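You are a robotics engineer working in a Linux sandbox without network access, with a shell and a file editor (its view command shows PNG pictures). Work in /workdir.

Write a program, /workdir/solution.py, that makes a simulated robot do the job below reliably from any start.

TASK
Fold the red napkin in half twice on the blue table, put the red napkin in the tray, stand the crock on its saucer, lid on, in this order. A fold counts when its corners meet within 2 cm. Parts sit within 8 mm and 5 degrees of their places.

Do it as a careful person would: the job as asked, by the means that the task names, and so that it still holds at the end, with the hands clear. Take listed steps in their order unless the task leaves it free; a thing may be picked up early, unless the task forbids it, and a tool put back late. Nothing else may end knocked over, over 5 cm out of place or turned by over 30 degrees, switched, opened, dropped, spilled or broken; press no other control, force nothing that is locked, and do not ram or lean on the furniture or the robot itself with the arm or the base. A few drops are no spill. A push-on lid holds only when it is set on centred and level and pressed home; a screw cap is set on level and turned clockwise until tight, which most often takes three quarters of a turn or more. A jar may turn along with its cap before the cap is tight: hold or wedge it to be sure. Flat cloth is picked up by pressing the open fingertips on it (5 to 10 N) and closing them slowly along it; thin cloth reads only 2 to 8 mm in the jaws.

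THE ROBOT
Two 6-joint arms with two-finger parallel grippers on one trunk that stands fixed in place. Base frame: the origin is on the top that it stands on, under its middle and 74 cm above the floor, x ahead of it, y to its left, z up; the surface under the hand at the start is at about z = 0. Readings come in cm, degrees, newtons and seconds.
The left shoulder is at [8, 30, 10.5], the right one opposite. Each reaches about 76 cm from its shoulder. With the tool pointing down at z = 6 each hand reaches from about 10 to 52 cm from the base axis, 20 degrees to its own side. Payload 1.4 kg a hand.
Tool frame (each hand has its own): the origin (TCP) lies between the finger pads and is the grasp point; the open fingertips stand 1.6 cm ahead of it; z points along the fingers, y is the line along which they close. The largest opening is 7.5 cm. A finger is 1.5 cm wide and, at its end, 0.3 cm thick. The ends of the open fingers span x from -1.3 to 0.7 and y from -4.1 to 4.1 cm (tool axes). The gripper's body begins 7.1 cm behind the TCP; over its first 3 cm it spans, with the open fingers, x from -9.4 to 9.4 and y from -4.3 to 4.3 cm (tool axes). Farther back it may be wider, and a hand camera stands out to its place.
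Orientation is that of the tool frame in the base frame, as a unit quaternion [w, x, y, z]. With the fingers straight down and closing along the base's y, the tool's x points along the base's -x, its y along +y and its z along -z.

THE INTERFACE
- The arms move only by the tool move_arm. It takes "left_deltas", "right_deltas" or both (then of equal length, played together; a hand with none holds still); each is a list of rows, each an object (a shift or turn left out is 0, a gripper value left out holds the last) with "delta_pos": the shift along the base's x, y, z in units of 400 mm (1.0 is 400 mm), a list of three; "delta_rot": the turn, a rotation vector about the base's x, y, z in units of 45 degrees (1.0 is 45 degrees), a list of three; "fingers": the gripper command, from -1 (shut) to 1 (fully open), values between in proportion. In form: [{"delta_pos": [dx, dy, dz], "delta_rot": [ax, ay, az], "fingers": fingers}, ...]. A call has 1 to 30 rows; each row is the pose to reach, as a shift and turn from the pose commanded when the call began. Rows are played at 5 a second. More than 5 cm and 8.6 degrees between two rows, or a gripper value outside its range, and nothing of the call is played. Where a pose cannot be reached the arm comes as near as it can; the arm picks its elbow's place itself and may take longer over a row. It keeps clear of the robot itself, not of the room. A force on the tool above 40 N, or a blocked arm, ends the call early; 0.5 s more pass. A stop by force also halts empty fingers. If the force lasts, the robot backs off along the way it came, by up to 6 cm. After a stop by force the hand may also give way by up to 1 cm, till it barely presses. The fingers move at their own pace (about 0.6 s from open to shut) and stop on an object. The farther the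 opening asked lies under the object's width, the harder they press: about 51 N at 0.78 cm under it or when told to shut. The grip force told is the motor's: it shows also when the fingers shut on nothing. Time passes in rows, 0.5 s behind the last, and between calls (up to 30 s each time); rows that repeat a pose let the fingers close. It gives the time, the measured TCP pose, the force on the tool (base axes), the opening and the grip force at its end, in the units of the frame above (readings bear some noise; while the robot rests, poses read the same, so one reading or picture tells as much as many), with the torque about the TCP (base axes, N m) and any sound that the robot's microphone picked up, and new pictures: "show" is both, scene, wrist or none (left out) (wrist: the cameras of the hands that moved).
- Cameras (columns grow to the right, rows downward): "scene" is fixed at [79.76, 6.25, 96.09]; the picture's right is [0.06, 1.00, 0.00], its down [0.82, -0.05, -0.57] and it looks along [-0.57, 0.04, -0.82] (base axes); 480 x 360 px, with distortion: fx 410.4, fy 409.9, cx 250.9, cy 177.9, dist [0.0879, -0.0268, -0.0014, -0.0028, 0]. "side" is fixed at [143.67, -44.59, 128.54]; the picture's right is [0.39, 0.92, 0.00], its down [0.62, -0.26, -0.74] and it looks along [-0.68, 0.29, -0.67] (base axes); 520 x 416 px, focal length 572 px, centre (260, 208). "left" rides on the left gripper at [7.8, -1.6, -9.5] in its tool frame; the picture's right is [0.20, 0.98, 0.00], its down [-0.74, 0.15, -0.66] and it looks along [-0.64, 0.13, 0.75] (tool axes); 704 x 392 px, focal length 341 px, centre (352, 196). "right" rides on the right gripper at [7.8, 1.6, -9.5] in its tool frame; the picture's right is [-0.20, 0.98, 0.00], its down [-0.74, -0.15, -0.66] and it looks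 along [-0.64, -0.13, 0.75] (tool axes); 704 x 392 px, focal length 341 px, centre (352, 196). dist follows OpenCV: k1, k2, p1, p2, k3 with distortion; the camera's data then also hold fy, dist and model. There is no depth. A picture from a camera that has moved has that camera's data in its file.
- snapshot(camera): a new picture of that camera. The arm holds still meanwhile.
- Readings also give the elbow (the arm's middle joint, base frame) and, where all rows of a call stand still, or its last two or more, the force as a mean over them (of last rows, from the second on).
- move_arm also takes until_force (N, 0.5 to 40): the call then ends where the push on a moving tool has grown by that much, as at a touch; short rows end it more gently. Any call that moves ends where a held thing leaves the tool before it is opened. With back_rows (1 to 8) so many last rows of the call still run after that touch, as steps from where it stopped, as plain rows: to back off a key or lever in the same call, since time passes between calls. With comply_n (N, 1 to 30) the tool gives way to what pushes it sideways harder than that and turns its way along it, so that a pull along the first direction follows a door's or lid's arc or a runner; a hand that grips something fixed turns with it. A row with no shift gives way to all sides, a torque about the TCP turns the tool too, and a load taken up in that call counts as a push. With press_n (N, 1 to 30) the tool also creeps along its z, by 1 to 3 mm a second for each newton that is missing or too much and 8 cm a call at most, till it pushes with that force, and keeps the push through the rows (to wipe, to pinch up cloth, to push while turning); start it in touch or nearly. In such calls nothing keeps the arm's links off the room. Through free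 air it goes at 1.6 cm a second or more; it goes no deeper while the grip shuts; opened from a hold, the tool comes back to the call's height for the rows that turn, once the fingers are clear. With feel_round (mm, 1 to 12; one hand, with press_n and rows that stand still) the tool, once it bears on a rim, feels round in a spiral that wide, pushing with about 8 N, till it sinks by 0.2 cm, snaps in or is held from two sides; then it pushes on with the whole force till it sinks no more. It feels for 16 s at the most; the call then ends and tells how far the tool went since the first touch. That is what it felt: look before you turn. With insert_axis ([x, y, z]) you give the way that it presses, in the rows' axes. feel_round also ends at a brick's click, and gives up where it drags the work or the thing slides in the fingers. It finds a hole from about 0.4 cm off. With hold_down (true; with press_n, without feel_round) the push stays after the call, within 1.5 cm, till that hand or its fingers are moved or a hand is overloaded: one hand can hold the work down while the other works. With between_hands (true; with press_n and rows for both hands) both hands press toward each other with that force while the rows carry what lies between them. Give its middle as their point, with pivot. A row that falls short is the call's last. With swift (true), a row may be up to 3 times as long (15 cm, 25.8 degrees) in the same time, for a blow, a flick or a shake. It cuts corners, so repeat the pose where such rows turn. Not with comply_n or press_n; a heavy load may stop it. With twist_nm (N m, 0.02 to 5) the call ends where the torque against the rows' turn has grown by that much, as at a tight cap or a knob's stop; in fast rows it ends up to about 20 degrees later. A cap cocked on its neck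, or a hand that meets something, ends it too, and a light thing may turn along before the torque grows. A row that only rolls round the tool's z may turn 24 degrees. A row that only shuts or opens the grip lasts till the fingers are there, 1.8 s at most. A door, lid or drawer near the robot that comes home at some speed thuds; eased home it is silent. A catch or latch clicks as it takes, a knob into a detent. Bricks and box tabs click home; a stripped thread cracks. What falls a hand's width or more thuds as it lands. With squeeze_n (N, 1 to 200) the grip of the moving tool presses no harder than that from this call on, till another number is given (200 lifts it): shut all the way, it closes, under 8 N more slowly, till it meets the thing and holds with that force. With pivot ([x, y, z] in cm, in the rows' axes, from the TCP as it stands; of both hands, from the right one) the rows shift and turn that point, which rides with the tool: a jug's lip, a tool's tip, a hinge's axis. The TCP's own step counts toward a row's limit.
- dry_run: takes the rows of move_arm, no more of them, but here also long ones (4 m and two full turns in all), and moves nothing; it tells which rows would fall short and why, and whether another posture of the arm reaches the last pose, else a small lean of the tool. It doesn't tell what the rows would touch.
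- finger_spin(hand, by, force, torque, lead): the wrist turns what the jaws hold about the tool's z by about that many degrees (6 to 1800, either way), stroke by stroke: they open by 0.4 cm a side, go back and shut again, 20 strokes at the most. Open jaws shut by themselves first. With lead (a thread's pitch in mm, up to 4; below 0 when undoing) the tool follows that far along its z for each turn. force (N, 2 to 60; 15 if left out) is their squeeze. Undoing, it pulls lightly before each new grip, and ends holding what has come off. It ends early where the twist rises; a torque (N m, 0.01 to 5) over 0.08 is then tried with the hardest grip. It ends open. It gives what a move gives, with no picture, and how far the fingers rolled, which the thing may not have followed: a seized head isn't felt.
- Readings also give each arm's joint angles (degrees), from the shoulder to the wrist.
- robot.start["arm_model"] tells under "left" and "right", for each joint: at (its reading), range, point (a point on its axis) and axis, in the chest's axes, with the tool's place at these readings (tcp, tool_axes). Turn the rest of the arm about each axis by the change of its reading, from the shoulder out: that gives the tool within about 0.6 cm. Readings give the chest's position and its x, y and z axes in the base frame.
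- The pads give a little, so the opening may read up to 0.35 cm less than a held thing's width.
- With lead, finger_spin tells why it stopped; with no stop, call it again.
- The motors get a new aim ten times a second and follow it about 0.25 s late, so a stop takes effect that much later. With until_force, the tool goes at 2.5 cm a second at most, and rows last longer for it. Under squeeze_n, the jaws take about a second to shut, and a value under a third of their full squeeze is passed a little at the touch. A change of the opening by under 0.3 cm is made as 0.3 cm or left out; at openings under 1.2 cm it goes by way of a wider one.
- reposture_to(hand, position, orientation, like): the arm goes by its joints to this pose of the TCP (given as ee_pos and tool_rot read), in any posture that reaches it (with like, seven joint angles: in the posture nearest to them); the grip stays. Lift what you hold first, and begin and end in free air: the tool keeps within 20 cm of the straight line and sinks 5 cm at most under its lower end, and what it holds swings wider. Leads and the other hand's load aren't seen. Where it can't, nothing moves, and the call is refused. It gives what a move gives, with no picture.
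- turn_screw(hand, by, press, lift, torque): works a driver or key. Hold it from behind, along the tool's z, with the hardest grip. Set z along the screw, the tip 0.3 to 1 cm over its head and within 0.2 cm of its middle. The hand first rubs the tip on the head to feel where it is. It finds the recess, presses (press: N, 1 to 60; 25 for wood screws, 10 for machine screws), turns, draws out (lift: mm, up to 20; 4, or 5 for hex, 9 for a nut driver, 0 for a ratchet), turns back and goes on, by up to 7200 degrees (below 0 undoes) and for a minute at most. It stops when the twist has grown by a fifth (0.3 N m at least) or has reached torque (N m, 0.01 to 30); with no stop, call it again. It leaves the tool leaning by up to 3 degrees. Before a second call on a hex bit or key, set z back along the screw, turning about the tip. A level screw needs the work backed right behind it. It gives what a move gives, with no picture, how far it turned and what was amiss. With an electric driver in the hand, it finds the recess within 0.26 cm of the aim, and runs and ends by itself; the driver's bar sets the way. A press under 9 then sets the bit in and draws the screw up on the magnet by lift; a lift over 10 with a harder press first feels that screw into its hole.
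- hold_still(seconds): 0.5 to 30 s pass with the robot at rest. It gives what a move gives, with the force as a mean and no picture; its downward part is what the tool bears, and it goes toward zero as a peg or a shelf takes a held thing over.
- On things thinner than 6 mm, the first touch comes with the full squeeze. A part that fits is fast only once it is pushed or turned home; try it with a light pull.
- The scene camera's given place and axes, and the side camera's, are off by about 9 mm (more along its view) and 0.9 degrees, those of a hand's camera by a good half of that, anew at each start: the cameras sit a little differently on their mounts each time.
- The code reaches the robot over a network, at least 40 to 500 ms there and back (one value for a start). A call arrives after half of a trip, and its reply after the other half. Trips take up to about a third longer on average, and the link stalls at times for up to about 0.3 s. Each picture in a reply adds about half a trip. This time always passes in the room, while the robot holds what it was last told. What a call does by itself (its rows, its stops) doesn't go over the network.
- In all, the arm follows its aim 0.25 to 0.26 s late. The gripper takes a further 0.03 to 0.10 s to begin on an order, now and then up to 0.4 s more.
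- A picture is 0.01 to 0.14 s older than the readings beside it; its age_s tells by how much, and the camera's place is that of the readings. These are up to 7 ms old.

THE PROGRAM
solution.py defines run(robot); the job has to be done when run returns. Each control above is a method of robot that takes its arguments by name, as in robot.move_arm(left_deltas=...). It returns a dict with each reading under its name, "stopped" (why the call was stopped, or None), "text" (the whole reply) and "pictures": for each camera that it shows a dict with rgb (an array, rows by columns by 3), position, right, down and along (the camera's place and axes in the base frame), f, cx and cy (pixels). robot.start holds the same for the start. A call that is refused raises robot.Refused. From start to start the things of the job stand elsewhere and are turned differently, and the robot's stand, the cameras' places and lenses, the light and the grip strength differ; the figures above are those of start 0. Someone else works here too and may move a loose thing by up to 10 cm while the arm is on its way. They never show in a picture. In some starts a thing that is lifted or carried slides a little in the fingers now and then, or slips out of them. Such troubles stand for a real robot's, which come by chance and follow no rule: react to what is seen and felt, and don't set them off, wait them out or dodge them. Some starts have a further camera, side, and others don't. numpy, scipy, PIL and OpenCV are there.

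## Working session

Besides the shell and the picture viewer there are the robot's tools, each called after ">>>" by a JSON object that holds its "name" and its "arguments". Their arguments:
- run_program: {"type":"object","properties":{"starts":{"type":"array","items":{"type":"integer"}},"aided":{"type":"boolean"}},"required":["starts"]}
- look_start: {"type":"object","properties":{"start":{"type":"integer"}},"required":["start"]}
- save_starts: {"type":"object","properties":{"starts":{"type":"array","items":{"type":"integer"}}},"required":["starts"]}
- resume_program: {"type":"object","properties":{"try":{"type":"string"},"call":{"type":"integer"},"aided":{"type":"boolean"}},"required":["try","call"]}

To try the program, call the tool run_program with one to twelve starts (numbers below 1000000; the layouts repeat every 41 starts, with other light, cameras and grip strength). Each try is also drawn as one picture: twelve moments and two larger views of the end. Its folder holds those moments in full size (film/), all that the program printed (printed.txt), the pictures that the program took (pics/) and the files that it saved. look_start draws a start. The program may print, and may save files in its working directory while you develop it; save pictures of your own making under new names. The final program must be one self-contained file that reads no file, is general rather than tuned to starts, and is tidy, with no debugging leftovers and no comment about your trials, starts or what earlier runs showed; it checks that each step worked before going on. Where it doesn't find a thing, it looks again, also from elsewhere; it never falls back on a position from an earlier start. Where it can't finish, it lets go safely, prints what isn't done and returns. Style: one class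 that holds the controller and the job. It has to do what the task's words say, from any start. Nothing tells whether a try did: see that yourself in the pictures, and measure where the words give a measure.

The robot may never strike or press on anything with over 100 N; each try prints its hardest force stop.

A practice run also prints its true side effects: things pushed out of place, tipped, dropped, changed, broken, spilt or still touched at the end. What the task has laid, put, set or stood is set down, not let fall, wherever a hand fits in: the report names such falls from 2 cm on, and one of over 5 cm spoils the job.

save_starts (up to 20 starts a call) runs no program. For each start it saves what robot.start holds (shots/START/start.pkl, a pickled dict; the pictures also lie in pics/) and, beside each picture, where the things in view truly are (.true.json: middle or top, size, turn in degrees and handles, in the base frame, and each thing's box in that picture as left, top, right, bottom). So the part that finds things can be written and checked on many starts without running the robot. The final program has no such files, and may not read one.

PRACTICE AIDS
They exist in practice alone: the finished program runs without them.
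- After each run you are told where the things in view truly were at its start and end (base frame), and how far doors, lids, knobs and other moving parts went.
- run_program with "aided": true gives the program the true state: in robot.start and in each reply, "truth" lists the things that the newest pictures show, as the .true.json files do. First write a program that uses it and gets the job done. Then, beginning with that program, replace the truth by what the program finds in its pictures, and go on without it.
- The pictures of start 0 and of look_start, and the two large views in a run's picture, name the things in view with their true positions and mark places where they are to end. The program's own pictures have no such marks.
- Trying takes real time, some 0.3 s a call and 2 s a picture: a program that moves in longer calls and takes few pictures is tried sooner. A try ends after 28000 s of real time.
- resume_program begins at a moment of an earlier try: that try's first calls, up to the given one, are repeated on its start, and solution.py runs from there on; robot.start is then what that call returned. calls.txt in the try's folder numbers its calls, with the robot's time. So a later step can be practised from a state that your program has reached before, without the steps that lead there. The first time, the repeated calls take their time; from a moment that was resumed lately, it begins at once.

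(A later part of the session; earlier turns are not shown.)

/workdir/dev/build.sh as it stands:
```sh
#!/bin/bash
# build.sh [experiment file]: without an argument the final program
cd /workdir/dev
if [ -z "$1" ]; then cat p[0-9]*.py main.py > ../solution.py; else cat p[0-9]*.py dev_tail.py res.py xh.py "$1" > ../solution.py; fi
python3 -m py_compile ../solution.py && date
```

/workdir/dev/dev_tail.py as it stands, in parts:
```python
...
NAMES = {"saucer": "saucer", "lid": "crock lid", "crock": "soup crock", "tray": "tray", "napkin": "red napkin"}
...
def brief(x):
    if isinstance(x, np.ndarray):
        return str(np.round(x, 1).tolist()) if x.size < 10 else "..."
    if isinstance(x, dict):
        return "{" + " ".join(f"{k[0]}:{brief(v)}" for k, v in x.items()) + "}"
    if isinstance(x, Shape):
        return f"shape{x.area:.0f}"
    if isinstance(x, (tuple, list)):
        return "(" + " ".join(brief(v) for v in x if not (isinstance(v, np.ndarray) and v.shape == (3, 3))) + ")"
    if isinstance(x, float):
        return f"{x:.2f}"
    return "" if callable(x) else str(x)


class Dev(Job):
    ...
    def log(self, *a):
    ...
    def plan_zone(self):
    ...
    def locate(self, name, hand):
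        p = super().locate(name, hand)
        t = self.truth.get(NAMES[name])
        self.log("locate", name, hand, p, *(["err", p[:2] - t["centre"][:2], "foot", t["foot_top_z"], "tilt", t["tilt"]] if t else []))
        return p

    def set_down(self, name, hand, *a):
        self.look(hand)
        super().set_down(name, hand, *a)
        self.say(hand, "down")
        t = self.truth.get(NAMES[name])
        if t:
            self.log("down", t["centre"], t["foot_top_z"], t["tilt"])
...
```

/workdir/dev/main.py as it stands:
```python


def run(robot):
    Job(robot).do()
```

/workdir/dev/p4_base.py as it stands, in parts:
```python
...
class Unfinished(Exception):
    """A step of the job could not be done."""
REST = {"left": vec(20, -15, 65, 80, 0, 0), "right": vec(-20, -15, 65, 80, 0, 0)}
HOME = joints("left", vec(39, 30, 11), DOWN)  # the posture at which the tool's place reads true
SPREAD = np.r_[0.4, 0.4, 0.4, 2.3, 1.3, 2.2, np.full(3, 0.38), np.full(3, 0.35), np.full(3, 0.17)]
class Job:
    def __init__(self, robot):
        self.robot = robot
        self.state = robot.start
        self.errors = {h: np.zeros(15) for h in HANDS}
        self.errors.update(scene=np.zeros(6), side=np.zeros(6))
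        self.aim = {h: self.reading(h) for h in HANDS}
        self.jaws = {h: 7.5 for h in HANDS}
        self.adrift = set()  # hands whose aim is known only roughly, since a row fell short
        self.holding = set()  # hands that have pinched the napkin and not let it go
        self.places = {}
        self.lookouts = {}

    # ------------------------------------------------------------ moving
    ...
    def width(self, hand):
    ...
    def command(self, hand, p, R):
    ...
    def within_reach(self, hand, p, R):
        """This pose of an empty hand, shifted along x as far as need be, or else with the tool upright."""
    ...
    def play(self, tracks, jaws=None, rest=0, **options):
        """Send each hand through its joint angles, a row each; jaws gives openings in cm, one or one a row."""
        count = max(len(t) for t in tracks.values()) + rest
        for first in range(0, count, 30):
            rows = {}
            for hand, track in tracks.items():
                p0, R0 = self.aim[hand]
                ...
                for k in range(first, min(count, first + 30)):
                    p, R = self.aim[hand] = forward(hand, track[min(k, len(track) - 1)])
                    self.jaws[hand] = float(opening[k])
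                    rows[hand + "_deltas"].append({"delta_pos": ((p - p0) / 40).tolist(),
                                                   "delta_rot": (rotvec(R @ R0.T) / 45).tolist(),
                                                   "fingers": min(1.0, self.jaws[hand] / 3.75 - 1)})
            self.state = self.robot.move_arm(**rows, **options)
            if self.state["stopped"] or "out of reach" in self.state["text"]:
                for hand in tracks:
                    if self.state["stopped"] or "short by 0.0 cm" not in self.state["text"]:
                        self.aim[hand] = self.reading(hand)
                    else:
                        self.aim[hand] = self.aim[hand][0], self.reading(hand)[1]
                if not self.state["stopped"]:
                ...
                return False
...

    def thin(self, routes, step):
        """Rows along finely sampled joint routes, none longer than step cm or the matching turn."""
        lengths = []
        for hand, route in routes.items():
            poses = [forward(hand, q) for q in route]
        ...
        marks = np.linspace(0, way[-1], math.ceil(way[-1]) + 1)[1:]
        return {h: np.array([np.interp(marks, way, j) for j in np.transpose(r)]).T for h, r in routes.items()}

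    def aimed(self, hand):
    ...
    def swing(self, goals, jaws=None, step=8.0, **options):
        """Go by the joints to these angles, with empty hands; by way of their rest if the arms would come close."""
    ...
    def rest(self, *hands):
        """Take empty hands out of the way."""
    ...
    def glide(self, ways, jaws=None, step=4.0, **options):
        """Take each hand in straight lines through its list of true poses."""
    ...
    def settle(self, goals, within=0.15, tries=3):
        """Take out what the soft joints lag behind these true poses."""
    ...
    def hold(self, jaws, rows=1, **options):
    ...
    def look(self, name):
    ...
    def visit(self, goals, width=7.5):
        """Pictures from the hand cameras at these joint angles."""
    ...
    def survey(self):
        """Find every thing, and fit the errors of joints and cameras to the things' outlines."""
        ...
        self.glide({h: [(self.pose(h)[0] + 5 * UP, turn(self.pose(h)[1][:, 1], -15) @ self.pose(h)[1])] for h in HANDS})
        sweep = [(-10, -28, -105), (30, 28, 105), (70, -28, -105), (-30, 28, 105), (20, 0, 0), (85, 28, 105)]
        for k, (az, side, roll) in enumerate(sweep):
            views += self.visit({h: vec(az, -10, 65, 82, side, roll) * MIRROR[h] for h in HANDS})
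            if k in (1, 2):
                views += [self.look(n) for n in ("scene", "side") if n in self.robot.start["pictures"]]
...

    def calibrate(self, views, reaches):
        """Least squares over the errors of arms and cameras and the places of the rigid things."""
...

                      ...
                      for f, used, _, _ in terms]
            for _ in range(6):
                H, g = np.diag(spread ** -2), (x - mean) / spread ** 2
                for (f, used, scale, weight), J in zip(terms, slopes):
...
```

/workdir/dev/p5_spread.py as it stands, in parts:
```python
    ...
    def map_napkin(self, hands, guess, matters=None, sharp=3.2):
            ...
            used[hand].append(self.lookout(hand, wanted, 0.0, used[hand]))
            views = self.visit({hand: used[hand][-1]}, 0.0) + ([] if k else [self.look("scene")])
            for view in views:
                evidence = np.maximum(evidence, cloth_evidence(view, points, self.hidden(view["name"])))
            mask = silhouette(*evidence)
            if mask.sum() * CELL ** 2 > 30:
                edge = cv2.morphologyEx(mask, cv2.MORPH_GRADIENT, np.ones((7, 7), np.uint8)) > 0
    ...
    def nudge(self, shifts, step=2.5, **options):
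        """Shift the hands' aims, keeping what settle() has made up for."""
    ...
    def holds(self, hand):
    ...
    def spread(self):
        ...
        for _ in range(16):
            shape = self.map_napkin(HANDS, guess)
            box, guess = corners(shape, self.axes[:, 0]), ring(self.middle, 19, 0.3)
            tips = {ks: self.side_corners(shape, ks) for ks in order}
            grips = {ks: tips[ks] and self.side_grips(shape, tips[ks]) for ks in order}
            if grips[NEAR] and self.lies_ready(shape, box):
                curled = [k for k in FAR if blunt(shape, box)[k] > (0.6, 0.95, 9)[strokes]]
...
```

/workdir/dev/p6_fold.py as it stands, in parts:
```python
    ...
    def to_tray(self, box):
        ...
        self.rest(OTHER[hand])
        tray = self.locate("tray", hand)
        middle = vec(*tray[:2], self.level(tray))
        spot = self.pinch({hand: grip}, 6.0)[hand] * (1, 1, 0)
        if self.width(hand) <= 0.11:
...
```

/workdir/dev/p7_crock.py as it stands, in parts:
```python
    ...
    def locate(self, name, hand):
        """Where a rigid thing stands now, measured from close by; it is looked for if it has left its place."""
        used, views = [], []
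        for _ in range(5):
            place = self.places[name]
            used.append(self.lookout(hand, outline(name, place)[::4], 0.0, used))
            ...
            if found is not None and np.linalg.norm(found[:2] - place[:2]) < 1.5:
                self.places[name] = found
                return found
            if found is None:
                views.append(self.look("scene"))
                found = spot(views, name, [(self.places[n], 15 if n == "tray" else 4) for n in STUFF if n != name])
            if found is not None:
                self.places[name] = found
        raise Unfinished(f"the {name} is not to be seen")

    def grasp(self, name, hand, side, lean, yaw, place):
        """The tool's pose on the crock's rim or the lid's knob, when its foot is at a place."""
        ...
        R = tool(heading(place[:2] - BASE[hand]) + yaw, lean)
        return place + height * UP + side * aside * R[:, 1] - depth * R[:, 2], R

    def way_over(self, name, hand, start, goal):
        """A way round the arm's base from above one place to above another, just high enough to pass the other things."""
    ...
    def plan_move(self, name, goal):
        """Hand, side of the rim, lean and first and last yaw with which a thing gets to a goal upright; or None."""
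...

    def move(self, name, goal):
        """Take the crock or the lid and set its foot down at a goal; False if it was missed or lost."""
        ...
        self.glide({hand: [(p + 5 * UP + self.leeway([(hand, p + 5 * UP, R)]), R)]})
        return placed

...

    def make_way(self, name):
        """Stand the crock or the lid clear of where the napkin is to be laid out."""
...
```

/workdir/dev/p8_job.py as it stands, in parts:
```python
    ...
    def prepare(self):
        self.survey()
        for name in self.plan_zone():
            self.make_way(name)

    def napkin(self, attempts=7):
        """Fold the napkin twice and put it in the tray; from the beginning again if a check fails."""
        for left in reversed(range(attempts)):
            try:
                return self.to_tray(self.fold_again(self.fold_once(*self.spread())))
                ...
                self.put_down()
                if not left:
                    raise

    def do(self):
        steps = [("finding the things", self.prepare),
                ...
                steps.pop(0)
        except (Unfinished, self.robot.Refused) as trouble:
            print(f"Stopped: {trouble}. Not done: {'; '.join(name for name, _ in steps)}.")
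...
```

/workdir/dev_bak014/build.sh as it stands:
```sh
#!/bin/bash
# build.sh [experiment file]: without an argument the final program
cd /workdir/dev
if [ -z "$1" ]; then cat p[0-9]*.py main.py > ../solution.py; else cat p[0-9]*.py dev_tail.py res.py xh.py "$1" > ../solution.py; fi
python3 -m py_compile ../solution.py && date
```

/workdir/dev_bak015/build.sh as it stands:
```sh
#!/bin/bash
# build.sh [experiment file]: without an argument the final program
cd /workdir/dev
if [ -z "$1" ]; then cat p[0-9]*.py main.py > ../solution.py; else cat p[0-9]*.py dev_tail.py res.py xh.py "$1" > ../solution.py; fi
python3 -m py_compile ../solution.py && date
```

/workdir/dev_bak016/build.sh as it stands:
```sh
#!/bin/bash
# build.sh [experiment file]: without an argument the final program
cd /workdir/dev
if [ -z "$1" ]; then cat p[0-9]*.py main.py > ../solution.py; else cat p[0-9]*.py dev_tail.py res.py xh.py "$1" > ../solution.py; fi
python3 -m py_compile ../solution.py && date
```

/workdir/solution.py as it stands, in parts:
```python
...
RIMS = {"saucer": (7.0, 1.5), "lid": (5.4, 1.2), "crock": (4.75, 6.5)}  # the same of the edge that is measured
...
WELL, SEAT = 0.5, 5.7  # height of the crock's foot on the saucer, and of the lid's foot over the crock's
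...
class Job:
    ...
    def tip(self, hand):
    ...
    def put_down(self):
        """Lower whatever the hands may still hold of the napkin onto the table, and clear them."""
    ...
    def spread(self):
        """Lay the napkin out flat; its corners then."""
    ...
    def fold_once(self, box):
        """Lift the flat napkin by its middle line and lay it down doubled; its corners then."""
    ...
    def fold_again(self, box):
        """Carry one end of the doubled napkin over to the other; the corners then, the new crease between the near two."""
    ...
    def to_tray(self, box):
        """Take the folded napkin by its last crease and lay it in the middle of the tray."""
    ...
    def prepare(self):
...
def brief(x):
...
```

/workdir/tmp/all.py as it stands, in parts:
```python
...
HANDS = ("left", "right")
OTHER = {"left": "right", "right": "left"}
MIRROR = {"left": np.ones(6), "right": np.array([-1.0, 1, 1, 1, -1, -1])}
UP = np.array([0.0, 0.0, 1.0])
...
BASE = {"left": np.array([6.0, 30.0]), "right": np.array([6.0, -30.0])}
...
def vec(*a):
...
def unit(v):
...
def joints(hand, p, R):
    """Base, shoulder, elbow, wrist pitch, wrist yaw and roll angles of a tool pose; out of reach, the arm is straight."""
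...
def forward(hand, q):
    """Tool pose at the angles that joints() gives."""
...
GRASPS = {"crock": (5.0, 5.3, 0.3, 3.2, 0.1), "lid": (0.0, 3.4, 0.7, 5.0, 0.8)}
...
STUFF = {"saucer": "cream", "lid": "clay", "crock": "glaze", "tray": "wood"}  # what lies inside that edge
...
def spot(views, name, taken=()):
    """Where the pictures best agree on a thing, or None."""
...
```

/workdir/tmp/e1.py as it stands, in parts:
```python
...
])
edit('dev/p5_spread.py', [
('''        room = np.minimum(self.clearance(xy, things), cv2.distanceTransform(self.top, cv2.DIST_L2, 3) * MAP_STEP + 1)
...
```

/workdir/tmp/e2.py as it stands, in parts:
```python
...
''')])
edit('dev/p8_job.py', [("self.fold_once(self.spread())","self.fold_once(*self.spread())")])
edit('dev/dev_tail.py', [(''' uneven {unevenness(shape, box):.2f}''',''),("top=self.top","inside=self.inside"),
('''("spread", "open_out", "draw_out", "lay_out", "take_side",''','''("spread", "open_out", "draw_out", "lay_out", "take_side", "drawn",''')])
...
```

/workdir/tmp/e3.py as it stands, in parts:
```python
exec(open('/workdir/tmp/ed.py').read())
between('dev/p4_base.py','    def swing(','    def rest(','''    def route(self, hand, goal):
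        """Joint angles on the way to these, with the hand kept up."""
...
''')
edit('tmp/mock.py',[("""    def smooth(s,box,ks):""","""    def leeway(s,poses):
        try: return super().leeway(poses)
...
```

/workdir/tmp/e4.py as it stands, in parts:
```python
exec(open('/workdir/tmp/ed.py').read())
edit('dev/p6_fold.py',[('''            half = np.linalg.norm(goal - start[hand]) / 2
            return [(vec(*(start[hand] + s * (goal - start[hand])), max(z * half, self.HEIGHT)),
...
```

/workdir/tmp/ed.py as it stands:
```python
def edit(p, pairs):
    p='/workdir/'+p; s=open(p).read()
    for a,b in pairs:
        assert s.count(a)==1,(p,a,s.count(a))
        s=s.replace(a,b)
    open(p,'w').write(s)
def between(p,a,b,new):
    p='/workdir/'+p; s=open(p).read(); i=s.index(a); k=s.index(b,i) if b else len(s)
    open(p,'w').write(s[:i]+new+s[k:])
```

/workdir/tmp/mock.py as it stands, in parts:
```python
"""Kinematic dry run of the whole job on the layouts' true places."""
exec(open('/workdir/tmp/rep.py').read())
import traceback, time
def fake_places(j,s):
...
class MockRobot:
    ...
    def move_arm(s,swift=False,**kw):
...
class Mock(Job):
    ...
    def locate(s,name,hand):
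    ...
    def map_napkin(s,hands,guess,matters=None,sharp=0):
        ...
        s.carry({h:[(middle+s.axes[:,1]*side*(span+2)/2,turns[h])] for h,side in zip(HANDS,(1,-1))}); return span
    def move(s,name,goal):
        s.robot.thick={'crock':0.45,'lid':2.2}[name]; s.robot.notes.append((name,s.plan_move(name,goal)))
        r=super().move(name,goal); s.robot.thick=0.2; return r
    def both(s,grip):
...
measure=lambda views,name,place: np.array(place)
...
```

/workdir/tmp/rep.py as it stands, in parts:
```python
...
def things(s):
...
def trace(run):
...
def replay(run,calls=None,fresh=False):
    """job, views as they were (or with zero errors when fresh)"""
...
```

View /workdir/tmp/m.png

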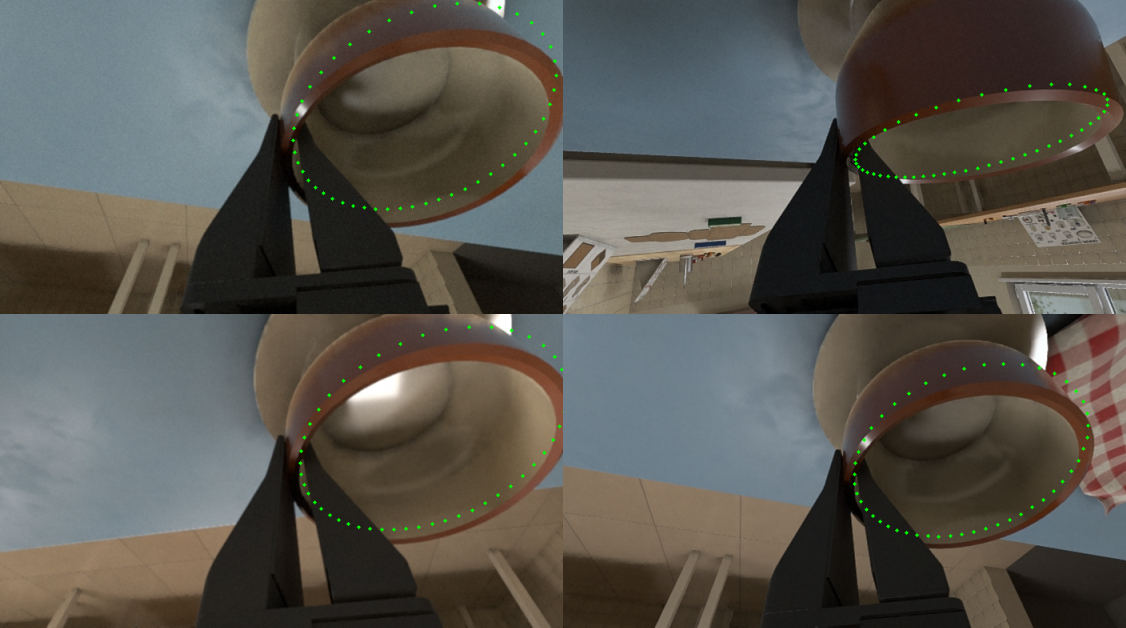

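```bash
cd /workdir; cat > tmp/e5.py <<'E'
exec(open('/workdir/tmp/ed.py').read())
edit('dev/p4_base.py',[
('''            rows = {}
            for hand, track in tracks.items():''','''            rows, aim, widths = {}, {}, {}
            for hand, track in tracks.items():'''),
('''                    p, R = self.aim[hand] = forward(hand, track[min(k, len(track) - 1)])
                    self.jaws[hand] = float(opening[k])
''','''                    p, R = aim[hand] = forward(hand, track[min(k, len(track) - 1)])
                    widths[hand] = float(opening[k])
'''),
("min(1.0, self.jaws[hand] / 3.75 - 1)","min(1.0, widths[hand] / 3.75 - 1)"),
('''            self.state = self.robot.move_arm(**rows, **options)
''','''            try:
                self.state = self.robot.move_arm(**rows, **options)
            except self.robot.Refused as refusal:
                raise Unfinished(f"a move was refused ({refusal})") from refusal
            self.aim.update(aim)
            self.jaws.update(widths)
'''),
('''        lengths = []
        for hand, route in routes.items():''','''        def resampled(route, marks, way):
            return np.array([np.interp(marks, way, joint) for joint in np.transpose(route)]).T
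        routes = {h: resampled(r, np.arange(2 * len(r) - 1) / 2, range(len(r))) for h, r in routes.items()}
        lengths = []
        for hand, route in routes.items():'''),
('''        return {h: np.array([np.interp(marks, way, j) for j in np.transpose(r)]).T for h, r in routes.items()}''',
 '''        return {h: resampled(r, marks, way) for h, r in routes.items()}'''),
('''        sweep = [(-10, -28, -105), (30, 28, 105), (70, -28, -105), (-30, 28, 105), (20, 0, 0), (85, 28, 105)]
        for k, (az, side, roll) in enumerate(sweep):
            views += self.visit({h: vec(az, -10, 65, 82, side, roll) * MIRROR[h] for h in HANDS})
''','''        for k, posture in enumerate(SWEEP):
            views += self.visit({h: posture * MIRROR[h] for h in HANDS})
'''),
('''HOME = joints(''','''SWEEP = [vec(az, -10, 65, 82, 28 * way, 105 * way) for az, way in ((-10, -1), (30, 1), (70, -1), (-30, 1), (20, 0), (85, 1))]
HOME = joints('''),
('''    def calibrate(self''','''    def spotted(self, views, name):
        """A thing's rough place in these pictures, away from the other things; or None."""
        others = [n for n in STUFF if n != name and name != "napkin"]
        return spot(views, name, [(self.places[n], 15 if n == "tray" else 4) for n in others])

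    def search(self, name):
        """Look round the table for a thing whose place is not known any more."""
        self.rest(*HANDS)
        views = [self.look("scene")]
        for posture in SWEEP:
            views += self.visit({h: posture * MIRROR[h] for h in HANDS}, 0.0)
            found = self.spotted(views, name)
            if found is not None:
                self.places[name] = found
                return
        raise Unfinished(f"the {name} is not to be seen")

    def watch(self, view, names=STUFF):
        """Follow the rigid things that a picture of the scene shows away from their places; which they are."""
        moved = []
        for name in names:
            found = measure([view], name, self.places[name])
            rough = self.spotted([view], name) if found is None else None
            found = found if rough is None else measure([view], name, rough)
            if found is not None and 1.5 < np.linalg.norm((found - self.places[name])[:2]) < 13:
                self.places[name] = found
                moved.append(name)
        self.disturbed |= bool(moved)
        return moved

    def calibrate(self'''),
('''        self.places = {}
''','''        self.places = {}
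        self.disturbed = False  # whether a thing has been moved since room for the napkin was chosen
'''),
])
edit('dev/p5_spread.py',[
('''            views = self.visit({hand: used[hand][-1]}, 0.0) + ([] if k else [self.look("scene")])
''','''            views = self.visit({hand: used[hand][-1]}, 0.0)
            if not k:
                views.append(self.look("scene"))
                self.watch(views[-1])
'''),
('''            shape = self.map_napkin(HANDS, guess)
            box, guess''','''            shape = self.map_napkin(HANDS, guess)
            if self.disturbed:
                self.make_room()
                continue
            box, guess'''),
])
edit('dev/p7_crock.py',[
('''                views.append(self.look("scene"))
                found = spot(views, name, [(self.places[n], 15 if n == "tray" else 4) for n in STUFF if n != name])
            if found is not None:
                self.places[name] = found
        raise''','''                views.append(self.look("scene"))
                found = self.spotted(views, name)
            if found is not None:
                self.places[name] = found
            elif len(used) == 3:
                self.search(name)
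        raise'''),
('''        for _ in range(5):
            place = self.places[name]''','''        for _ in range(6):
            place = self.places[name]'''),
('''                self.places[name] = found
                return found
''','''                self.places[name] = found
                return views[-1]
'''),
('''"""Where a rigid thing stands now, measured from close by; it is looked for if it has left its place."""''','''"""Measure from close by where a rigid thing stands, looking for it if it has left its place; the picture that shows it."""'''),
('''        return place + height * UP + side * aside * R[:, 1] - depth * R[:, 2], R
''','''        # The fingers widen to one side, and the crock's round wall centres itself on them.
        wider = abs(aside) / 5 * (0.82 - lean / 40) * unit(R[:, 0] * (1, 1, 0))
        return place + height * UP + side * aside * R[:, 1] - depth * R[:, 2] + wider, R
'''),
])
between('dev/p7_crock.py','    def move(self','    def make_way(','''    def move(self, name, goal, base=None):
        """Take the crock or the lid and set its foot down at a goal, perhaps on a base; False if it was missed or lost."""
        plan = self.plan_move(name, goal)
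        if plan is None:
            raise Unfinished(f"the {name} cannot be reached")
        hand, side, lean, first, last = plan
        opening, thinnest = GRASPS[name][3:]
        pose = lambda place, yaw=first: self.grasp(name, hand, side, lean, yaw, place)
        held = lambda: self.holds(hand) and self.width(hand) > thinnest
        start, placed = self.places[name], False
        self.swing({OTHER[hand]: REST[OTHER[hand]], hand: self.command(hand, *self.within_reach(hand, *pose(start + 9 * UP)))},
                   {hand: opening})
        self.glide({hand: [pose(start + 4.2 * UP)]}, step=2.5)
        self.settle({hand: pose(start + 4.2 * UP)}, tries=2)
        seen = measure([self.look(hand)], name, start)
        if not self.watch(self.look("scene")) and (seen is None or np.linalg.norm(seen - start) < 1.5):
            start = start if seen is None else seen
            self.settle({hand: pose(start + 4.2 * UP)})
            if self.nudge({hand: -4.2 * UP}, step=1.0):
                self.settle({hand: pose(start)}, tries=2)
                self.hold({hand: 0}, 2)
        if held():
            way = self.way_over(name, hand, start, goal)
            self.glide({hand: [pose(way[0])]}, step=1.5)
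            self.settle({hand: pose(way[0])}, within=0.4, tries=2)
            sag = (self.true(hand, self.aimed(hand))[0][2] - self.pose(hand)[0][2]) * UP
            poses = [pose(p + sag, yaw) for p, yaw in zip(way, np.linspace(first, last, len(way)))]
            if held() and self.glide({hand: poses[1:]}, step=2.2) and held():
                if base and self.watch(self.look("scene"), [base]):
                    goal = vec(*self.places[base][:2], goal[2])
                    self.glide({hand: [pose(vec(*goal[:2], way[-1][2]) + sag, last)]}, step=2.2)
                self.set_down(name, hand, lambda place: pose(place, last), goal, way[-1][2])
                self.places[name], placed = np.array(goal), True
        self.hold({hand: opening})
        self.nudge({hand: 4 * UP})
        p, R = self.pose(hand)
        self.glide({hand: [self.within_reach(hand, p + 5 * UP, R)]})
        return hand if placed else None

    def set_down(self, name, hand, pose, goal, height):
        """From above the goal: see how the thing sits in the fingers, centre it and lower it till it stands."""
        over = goal + 1.6 * UP
        self.nudge({hand: (over[2] - height) * UP}, step=1.0)
        self.settle({hand: pose(over)})
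        seen = measure([self.look(hand)], name, over + self.pose(hand)[0] - pose(over)[0])
        if seen is not None and (1.2 if name == "crock" else 0) < np.linalg.norm(seen - over) < 2.5:
            self.settle({hand: (self.pose(hand)[0] + (over - seen) * (1, 1, 0), pose(over)[1])}, within=0.1)
        self.nudge({hand: -2.5 * UP}, step=0.4, rest=1)

    def nearer_hand(self, name):
        return min(HANDS, key=lambda h: np.linalg.norm(self.places[name][:2] - BASE[h]))

    def stack(self, name, base, rise):
        """Set one thing centred on another, its foot so much higher."""
        for _ in range(6):
            if np.linalg.norm((self.places[name] - self.places[base])[:2]) > 5:
                self.locate(base, self.nearer_hand(base))
                self.locate(name, self.nearer_hand(name))
            placed = self.move(name, self.places[base] + rise * UP, base)
            view = self.locate(name, self.nearer_hand(name))
            under = measure([view], base, self.places[base]) if base == "saucer" else None
            if under is not None and np.linalg.norm(under - self.places[base]) < 2:
                self.places[base] = under
            if placed and np.linalg.norm((self.places[name] - self.places[base])[:2]) < 0.5:
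                return
        raise Unfinished(f"the {name} is not centred on the {base}")

''')
edit('dev/p7_crock.py',[("        return hand if placed else None","        return placed")])
edit('dev/p6_fold.py',[('''        tray = self.locate("tray", hand)
''','''        self.locate("tray", hand)
        tray = self.places["tray"]
''')])
edit('dev/p8_job.py',[('''        self.survey()
        for name in self.plan_zone():
            self.make_way(name)
''','''        self.survey()
        self.make_room()

    def make_room(self):
        for name in self.plan_zone():
            self.make_way(name)
        self.disturbed = False
'''),
('''                if not left:
                    raise
''','''                if not left:
                    raise
                self.search("napkin")
'''),
("except (Unfinished, self.robot.Refused) as trouble","except Unfinished as trouble")])
edit('dev/dev_tail.py',[('''        p = super().locate(name, hand)
''','''        view = super().locate(name, hand); p = self.places[name]
'''),('''if t else []))
        return p
''','''if t else []))
        return view

    def watch(self, *a):
        moved = super().watch(*a)
        if moved:
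            self.log("WATCH", {n: self.places[n] for n in moved})
        return moved
''')])
edit('tmp/mock.py',[("def move(s,name,goal):","def watch(s,*a): return []\n    def move(s,name,goal,base=None):"),("super().move(name,goal)","super().move(name,goal,base)")])
E
python3 tmp/e5.py; python3 tmp/mock.py 20 1 2>&1 | cut -c1-420
cat > tmp/wt.py <<'E'
exec(open('/workdir/tmp/rep.py').read())
import time
n=0; t0=time.time(); miss={k:0 for k in STUFF}
for d in sorted(glob.glob('/workdir/runs/01[456]_start*'))[int(sys.argv[1])::2]:
    run=d.split('/')[-1]; calls=[t[1] for t in trace(run) if t[0]=='view' and t[2]=='scene' and t[1]>22]
    j,V=replay(run,set(calls))
    for v in V:
        if v['name']!='scene' or not v['truth']: continue
        j.places={k:np.array(x) for k,x in v['places'].items()}; old=dict(j.places); n+=1
        mv=j.watch(v)
        for k in STUFF:
            true=np.array(v['truth'][NAMES[k]]['centre'][:2]); d0=np.linalg.norm(true-old[k][:2])
            if k in mv or d0>1.5: print(run,v['call'],k,'flag',k in mv,'true move %.1f'%d0,'err after %.1f'%np.linalg.norm(true-j.places[k][:2]))
print(n,(time.time()-t0)/n)
E
python3 tmp/wt.py 0 > tmp/w0.txt & python3 tmp/wt.py 1 > tmp/w1.txt; wait; cat tmp/w0.txt tmp/w1.txt | head -50
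```

```text
20 [29.5 29. ] -5 l room 1.6 t 323 cpu 7  lay_out self right; open_out self right; spread2 lean [1, 1]; take_side self right; lay_out gap 3.0; spread gap 3.0; carry_2 lean [17, 10]; carry_1 lean [30]; to_tra1 lean [26]; crock (left, 1, 0, 60, 0); stack self left; lid (left, -1, 0, 20, 100);
1 [ 32.5 -27.5] 5 r room 3.6 t 321 cpu 4  open_out self left; spread2 lean [1, 1]; carry_2 lean [35, 15]; carry_1 lean [30]; to_tra1 lean [26]; crock (right, -1, 25, -40, -40); lid (right, -1, 35, -40, -20);
014_start0 243 crock flag False true move 9.1 err after 9.1
014_start0 246 crock flag True true move 9.1 err after 0.1
015_start173 140 lid flag True true move 5.1 err after 0.2
015_start173 160 lid flag True true move 5.1 err after 0.2
015_start173 179 lid flag True true move 5.1 err after 0.2
015_start173 200 lid flag True true move 5.1 err after 0.2
015_start173 209 lid flag True true move 5.1 err after 0.3
015_start173 227 lid flag True true move 5.1 err after 0.2
015_start173 233 lid flag True true move 5.1 err after 0.2
015_start173 250 lid flag True true move 5.1 err after 0.2
015_start173 264 lid flag True true move 5.1 err after 0.2
015_start173 285 lid flag True true move 5.1 err after 0.2
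015_start173 303 lid flag True true move 5.1 err after 0.2
015_start173 323 lid flag True true move 5.1 err after 0.2
349 0.042620182720501304
014_start13 333 crock flag True true move 6.0 err after 0.3
014_start2 248 crock flag True true move 10.1 err after 0.4
014_start29 324 lid flag False true move 4.2 err after 4.2
014_start29 327 lid flag False true move 4.2 err after 4.2
014_start29 330 lid flag False true move 4.2 err after 4.2
014_start29 333 lid flag False true move 4.2 err after 4.2
014_start29 337 lid flag False true move 4.2 err after 4.2
353 0.043947599427220506
```

```bash
cd /workdir; cat > dev/x11.py <<'E'


def own(j):
    return np.array(j.truth["red napkin"]["own_corners"])


def meet(j):
    C = own(j)
    D = np.linalg.norm(C[:, None] - C[None], axis=2)
    return round(float(min(max(D[0, 1], D[2, 3]), max(D[1, 2], D[3, 0]))), 1), round(float(D.max()), 1)


def experiment(j):
    k = int(os.getcwd().split("start")[-1]) // 41
    layout = int(os.getcwd().split("start")[-1]) % 41
    mapper, over, release, folded = j.map_napkin, j.carry_over, j.release, j.folded
    now = {}

    def check(shape, box, length):
        try:
            Job.check(j, shape, box, length)
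            j.log("NEAT yes", meet(j))
        except Unfinished:
            j.log("NEAT no", meet(j))

    def spy_map(*a, **kw):
        if j.state["time"] > LIMIT + 130 * j.folding:
            raise TimeoutError()
        return mapper(*a, **kw)

    def report(tag):
        C, way = own(j), now["way"]
        B = np.array([[*way, 0], [-way[1], way[0], 0], UP])
        j.log("PAIRS", tag, *[f"{brief(B @ (C[a] - C[b]))} b{brief((B @ (C[b] - now['C'][b]))[:2])} z{C[b, 2]}" for a, b in now["pairs"]])

    def spy_over(hands, before, ends, way, insets, slant):
        C = own(j)
        order = np.argsort(C[:, :2] @ way)
        side = lambda ks: sorted(ks, key=lambda i: C[i, :2] @ (way[1], -way[0]))
        now.update(way=way, C=C, pairs=list(zip(side(order[:2]), side(order[2:]))))
        j.log("OVER", len(hands), "ends", brief(ends), "true", brief(C[side(order[2:]), :2]), {h: brief(j.tip(h)) for h in hands}, "w", [j.width(h) for h in hands])
        over(hands, before, ends, way, insets, slant)

    def spy_release(hands, turns):
        for h in hands:
            j.look(h)
        j.log("RELEASE", {h: brief(j.tip(h)) for h in hands}, "lean", [round(math.degrees(math.acos(min(1, -j.pose(h)[1][2, 2])))) for h in hands])
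        report("held")
        release(hands, turns)

    def spy_folded(*a):
        r = folded(*a)
        report("lies")
        return r
    j.check, j.map_napkin, j.carry_over, j.release, j.folded, j.folding = check, spy_map, spy_over, spy_release, spy_folded, False
    j.prepare()
    redo = k % 2
    while j.state["time"] < LIMIT:
        try:
            j.folding = False
            box, grips = j.spread()
            j.folding = True
            j.PATH, j.HEIGHT, j.WIPE = (k + k // 4) % 2, (0.9, 2.3)[k // 2 % 2], (0, 3)[k % 3 == 0 or k % 12 in (1, 10)]
            j.ROUTE = "hang" if layout in (17, 29, 32) or k // 2 % 2 else "drag"
            j.log("variant", j.PATH, j.HEIGHT, j.WIPE, j.ROUTE)
            k += 7
            box = j.fold_once(box, grips)
            j.log("FOLD1", meet(j))
            if meet(j)[0] > 7 or redo and j.state["time"] < 310:
                redo = False
                continue
            j.HEIGHT += 0.4
            box = j.fold_again(box)
            j.log("FOLD2", meet(j))
            if meet(j)[1] > 9:
                continue
            box, way = j.to_tray(box)
            j.log("TRAY", meet(j), j.truth["red napkin"]["centre"], j.truth["tray"]["centre"])
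            if j.state["time"] < LIMIT + 30:
                j.stack("crock", "saucer", WELL)
                j.stack("lid", "crock", SEAT)
                j.log("STACK", *[j.truth[NAMES[n]]["centre"] for n in RIMS])
            break
        except TimeoutError:
            break
        except Exception as e:
            j.log(repr(e) if isinstance(e, Unfinished) else traceback.format_exc()[-500:])
            j.put_down()
    j.put_down()


LIMIT = 470
E
dev/build.sh x11.py; python3 -c "
L=[0,2,3,9,1,11,38,22,7,27,29,36]
print([l+41*(12+i) for i,l in enumerate(L)])
for k in range(12,24): print(k,(k + k // 4) % 2, (0.9, 2.3)[k // 2 % 2], (0, 3)[k % 3 == 0 or k % 12 in (1, 10)],end=' | ')"; python3 -m pyflakes solution.py 2>&1 | head; cp -r dev dev_bak017
```

```text
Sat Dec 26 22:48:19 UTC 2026
[492, 535, 577, 624, 657, 708, 776, 801, 827, 888, 931, 979]
12 1 0.9 3 | 13 0 0.9 3 | 14 1 2.3 0 | 15 0 2.3 3 | 16 0 0.9 0 | 17 1 0.9 0 | 18 0 2.3 3 | 19 1 2.3 0 | 20 1 0.9 0 | 21 0 0.9 3 | 22 1 2.3 3 | 23 0 2.3 0 | 
python3.13: No module named pyflakes
```

```bash
cd /workdir; cat > tmp/undef.py <<'E'
import ast,builtins,symtable,sys,re
src=open('/workdir/solution.py').read(); top=symtable.symtable(src,'s','exec'); names={s.get_name() for s in top.get_symbols() if s.is_assigned() or s.is_imported() or s.is_namespace()}|set(dir(builtins))
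def walk(t):
    for s in t.get_symbols():
        if s.is_global() and s.is_referenced() and s.get_name() not in names: print('undefined',s.get_name(),t.get_name())
    for c in t.get_children(): walk(c)
walk(top)
defs=set(re.findall(r'def (\w+)',src)); stores={n.attr for n in ast.walk(ast.parse(src)) if isinstance(n,ast.Attribute) and isinstance(n.ctx,ast.Store)}|set(re.findall(r'\b[A-Z]{3,}\b',src))
print('attrs',{a for a in re.findall(r'\b(?:self|j)\.(\w+)',src) if a not in defs|stores})
print('unused',[d for d in defs if len(re.findall(r'\b'+d+r'\b',src))<2])
E
python3 tmp/undef.py
cat > tmp/mx.py <<'E'
import sys
exec(open('/workdir/tmp/mock.py').read().split("if __name__")[0])
os.makedirs('/tmp/x_start'+sys.argv[2],exist_ok=True); os.chdir('/tmp/x_start'+sys.argv[2])
import time
Job0=Job; Job=Mock
exec(open('/workdir/dev/dev_tail.py').read()); exec(open('/workdir/dev/'+sys.argv[1]).read())
r=MockRobot(); Dev.note=lambda *a:None; Dev.report_places=lambda s:None
j=Dev(r); j.robot=r; fake_places(j,0); j.truth=things(0); j.truth['red napkin'].update(own_corners=[[0,0,0],[1,0,0],[1,1,0],[0,1,0]],lies_open=1,top_z=1)
j.script=sys.argv[3].split(',')
experiment(j); print(open('log.txt').read()[-int(sys.argv[4]):])
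E
python3 tmp/mx.py x11.py 492 heap,drag,tri,near,near,flat,half,half,quarter,quarter,tray 2600 | cut -c1-150
```

```text
attrs set()
unused ['__getattr__']
 z0 [-1.0, 0.0, 0.0] b[0.0, 0.0] z0
[-1 0s]  > smooth [[52.4, -4.2], [52.4, 11.6], [36.6, 11.6], [36.6, -4.2]] (0)
[-1 0s]  map area 248 box [[52.4, 11.6], [36.6, 11.6], [36.6, -4.2], [52.4, -4.2]] sides [15.75 15.75 15.75 15.75] blunt [0.18 0.18 0.18 0.18] ragged 
[-1 0s]     nap  [[0, 0, 0], [1, 0, 0], [1, 1, 0], [0, 1, 0]] 1 1 sides 1.0 1.0 | 1.0 1.0 diag 1.4 1.4
[-1 0s]  PAIRS lies [-1.0, 0.0, 0.0] b[0.0, 0.0] z0 [-1.0, 0.0, 0.0] b[0.0, 0.0] z0
[-1 0s]  NEAT yes (1.0, 1.4)
[-1 0s] < fold_again [[52.4, -4.2], [52.4, 11.6], [36.6, 11.6], [36.6, -4.2]]
[-1 0s] FOLD2 (1.0, 1.4)
[-1 0s] > to_tray [[52.4, -4.2], [52.4, 11.6], [36.6, 11.6], [36.6, -4.2]]
[-1 0s]  locate tray left [38.  45.  90.  -0.5] err [0. 0.] foot [0.0, 2.2] tilt 0
[-1 0s]  pinch left [37.7, 10.5] at [37.64 10.6  -1.89] op 6.0 y [-0.7, 0.7, -0.1] z [0.1, -0.1, -1.0] w 0.2 corner 2 at 38.0
[-1 0s]  let_go {'left': '[33.1, 50.0, 2.4]'}
[-1 0s]     nap held [[0, 0, 0], [1, 0, 0], [1, 1, 0], [0, 1, 0]] 1 1 sides 1.0 1.0 | 1.0 1.0 diag 1.4 1.4
[-1 0s]  map area 248 box [[45.9, 52.9], [30.1, 52.9], [30.1, 37.1], [45.9, 37.1]] sides [15.75 15.75 15.75 15.75] blunt [0.18 0.18 0.18 0.18] ragged 
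[-1 0s]     nap  [[0, 0, 0], [1, 0, 0], [1, 1, 0], [0, 1, 0]] 1 1 sides 1.0 1.0 | 1.0 1.0 diag 1.4 1.4
[-1 0s]  PAIRS lies [-1.0, 0.0, 0.0] b[0.0, 0.0] z0 [-1.0, 0.0, 0.0] b[0.0, 0.0] z0
[-1 0s]  NEAT yes (1.0, 1.4)
[-1 0s] < to_tray ([[30.1, 52.9], [30.1, 37.1], [45.9, 37.1], [45.9, 52.9]] [-0.7, 0.7, 0.0])
[-1 0s] TRAY (1.0, 1.4) [37.9, 9.1, 2.0] [38.0, 45.0, 1.1]
[-1 0s] > stack crock saucer 0.50
[-1 0s]  locate saucer right [ 38.6 -16.1   0. ] err [0. 0.] foot [0.0, 1.6] tilt 0
[-1 0s]  locate crock right [ 27.6 -35.5   0. ] err [0. 0.] foot [0.0, 6.5] tilt 0
[-1 0s]  > move crock [38.6, -16.1, 0.5] saucer
[-1 0s]   down right [ 39.81 -21.02   5.2 ] lag [0. 0. 0.] F [0.1, 0.4, 0.1] w 0.45
[-1 0s]   down [27.6, -35.5, 3.3] [0.0, 6.5] 0
[-1 0s]  < move True
[-1 0s]  locate crock right [ 38.6 -16.1   0.5] err [11.  19.4] foot [0.0, 6.5] tilt 0
[-1 0s] > stack lid crock 5.70
[-1 0s]  locate crock right [ 38.6 -16.1   0.5] err [11.  19.4] foot [0.0, 6.5] tilt 0
[-1 0s]  locate lid right [14.9 -9.9  0. ] err [0. 0.] foot [0.0, 4.0] tilt 0
[-1 0s]  > move lid [38.6, -16.1, 6.2] crock
[-1 0s]   down right [ 38.6 -16.1   9.4] lag [0. 0. 0.] F [0.1, 0.4, 0.1] w 2.2
[-1 0s]   down [14.9, -9.9, 2.0] [0.0, 4.0] 0
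[-1 0s]  < move True
[-1 0s]  locate lid right [ 38.6 -16.1   6.2] err [23.7 -6.2] foot [0.0, 4.0] tilt 0
[-1 0s] STACK [38.6, -16.1, 0.8] [14.9, -9.9, 2.0] [27.6, -35.5, 3.3]
[-1 0s] > put_down
```

```bash
cd /workdir; python3 - <<'E'
exec(open('/workdir/tmp/ed.py').read())
edit('dev/dev_tail.py',[('''    if isinstance(x, dict):
''','''    if isinstance(x, dict) and "rgb" in x:
        return "view"
    if isinstance(x, dict):
''')])
E
dev/build.sh x11.py
```

```text
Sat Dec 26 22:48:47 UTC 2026
```

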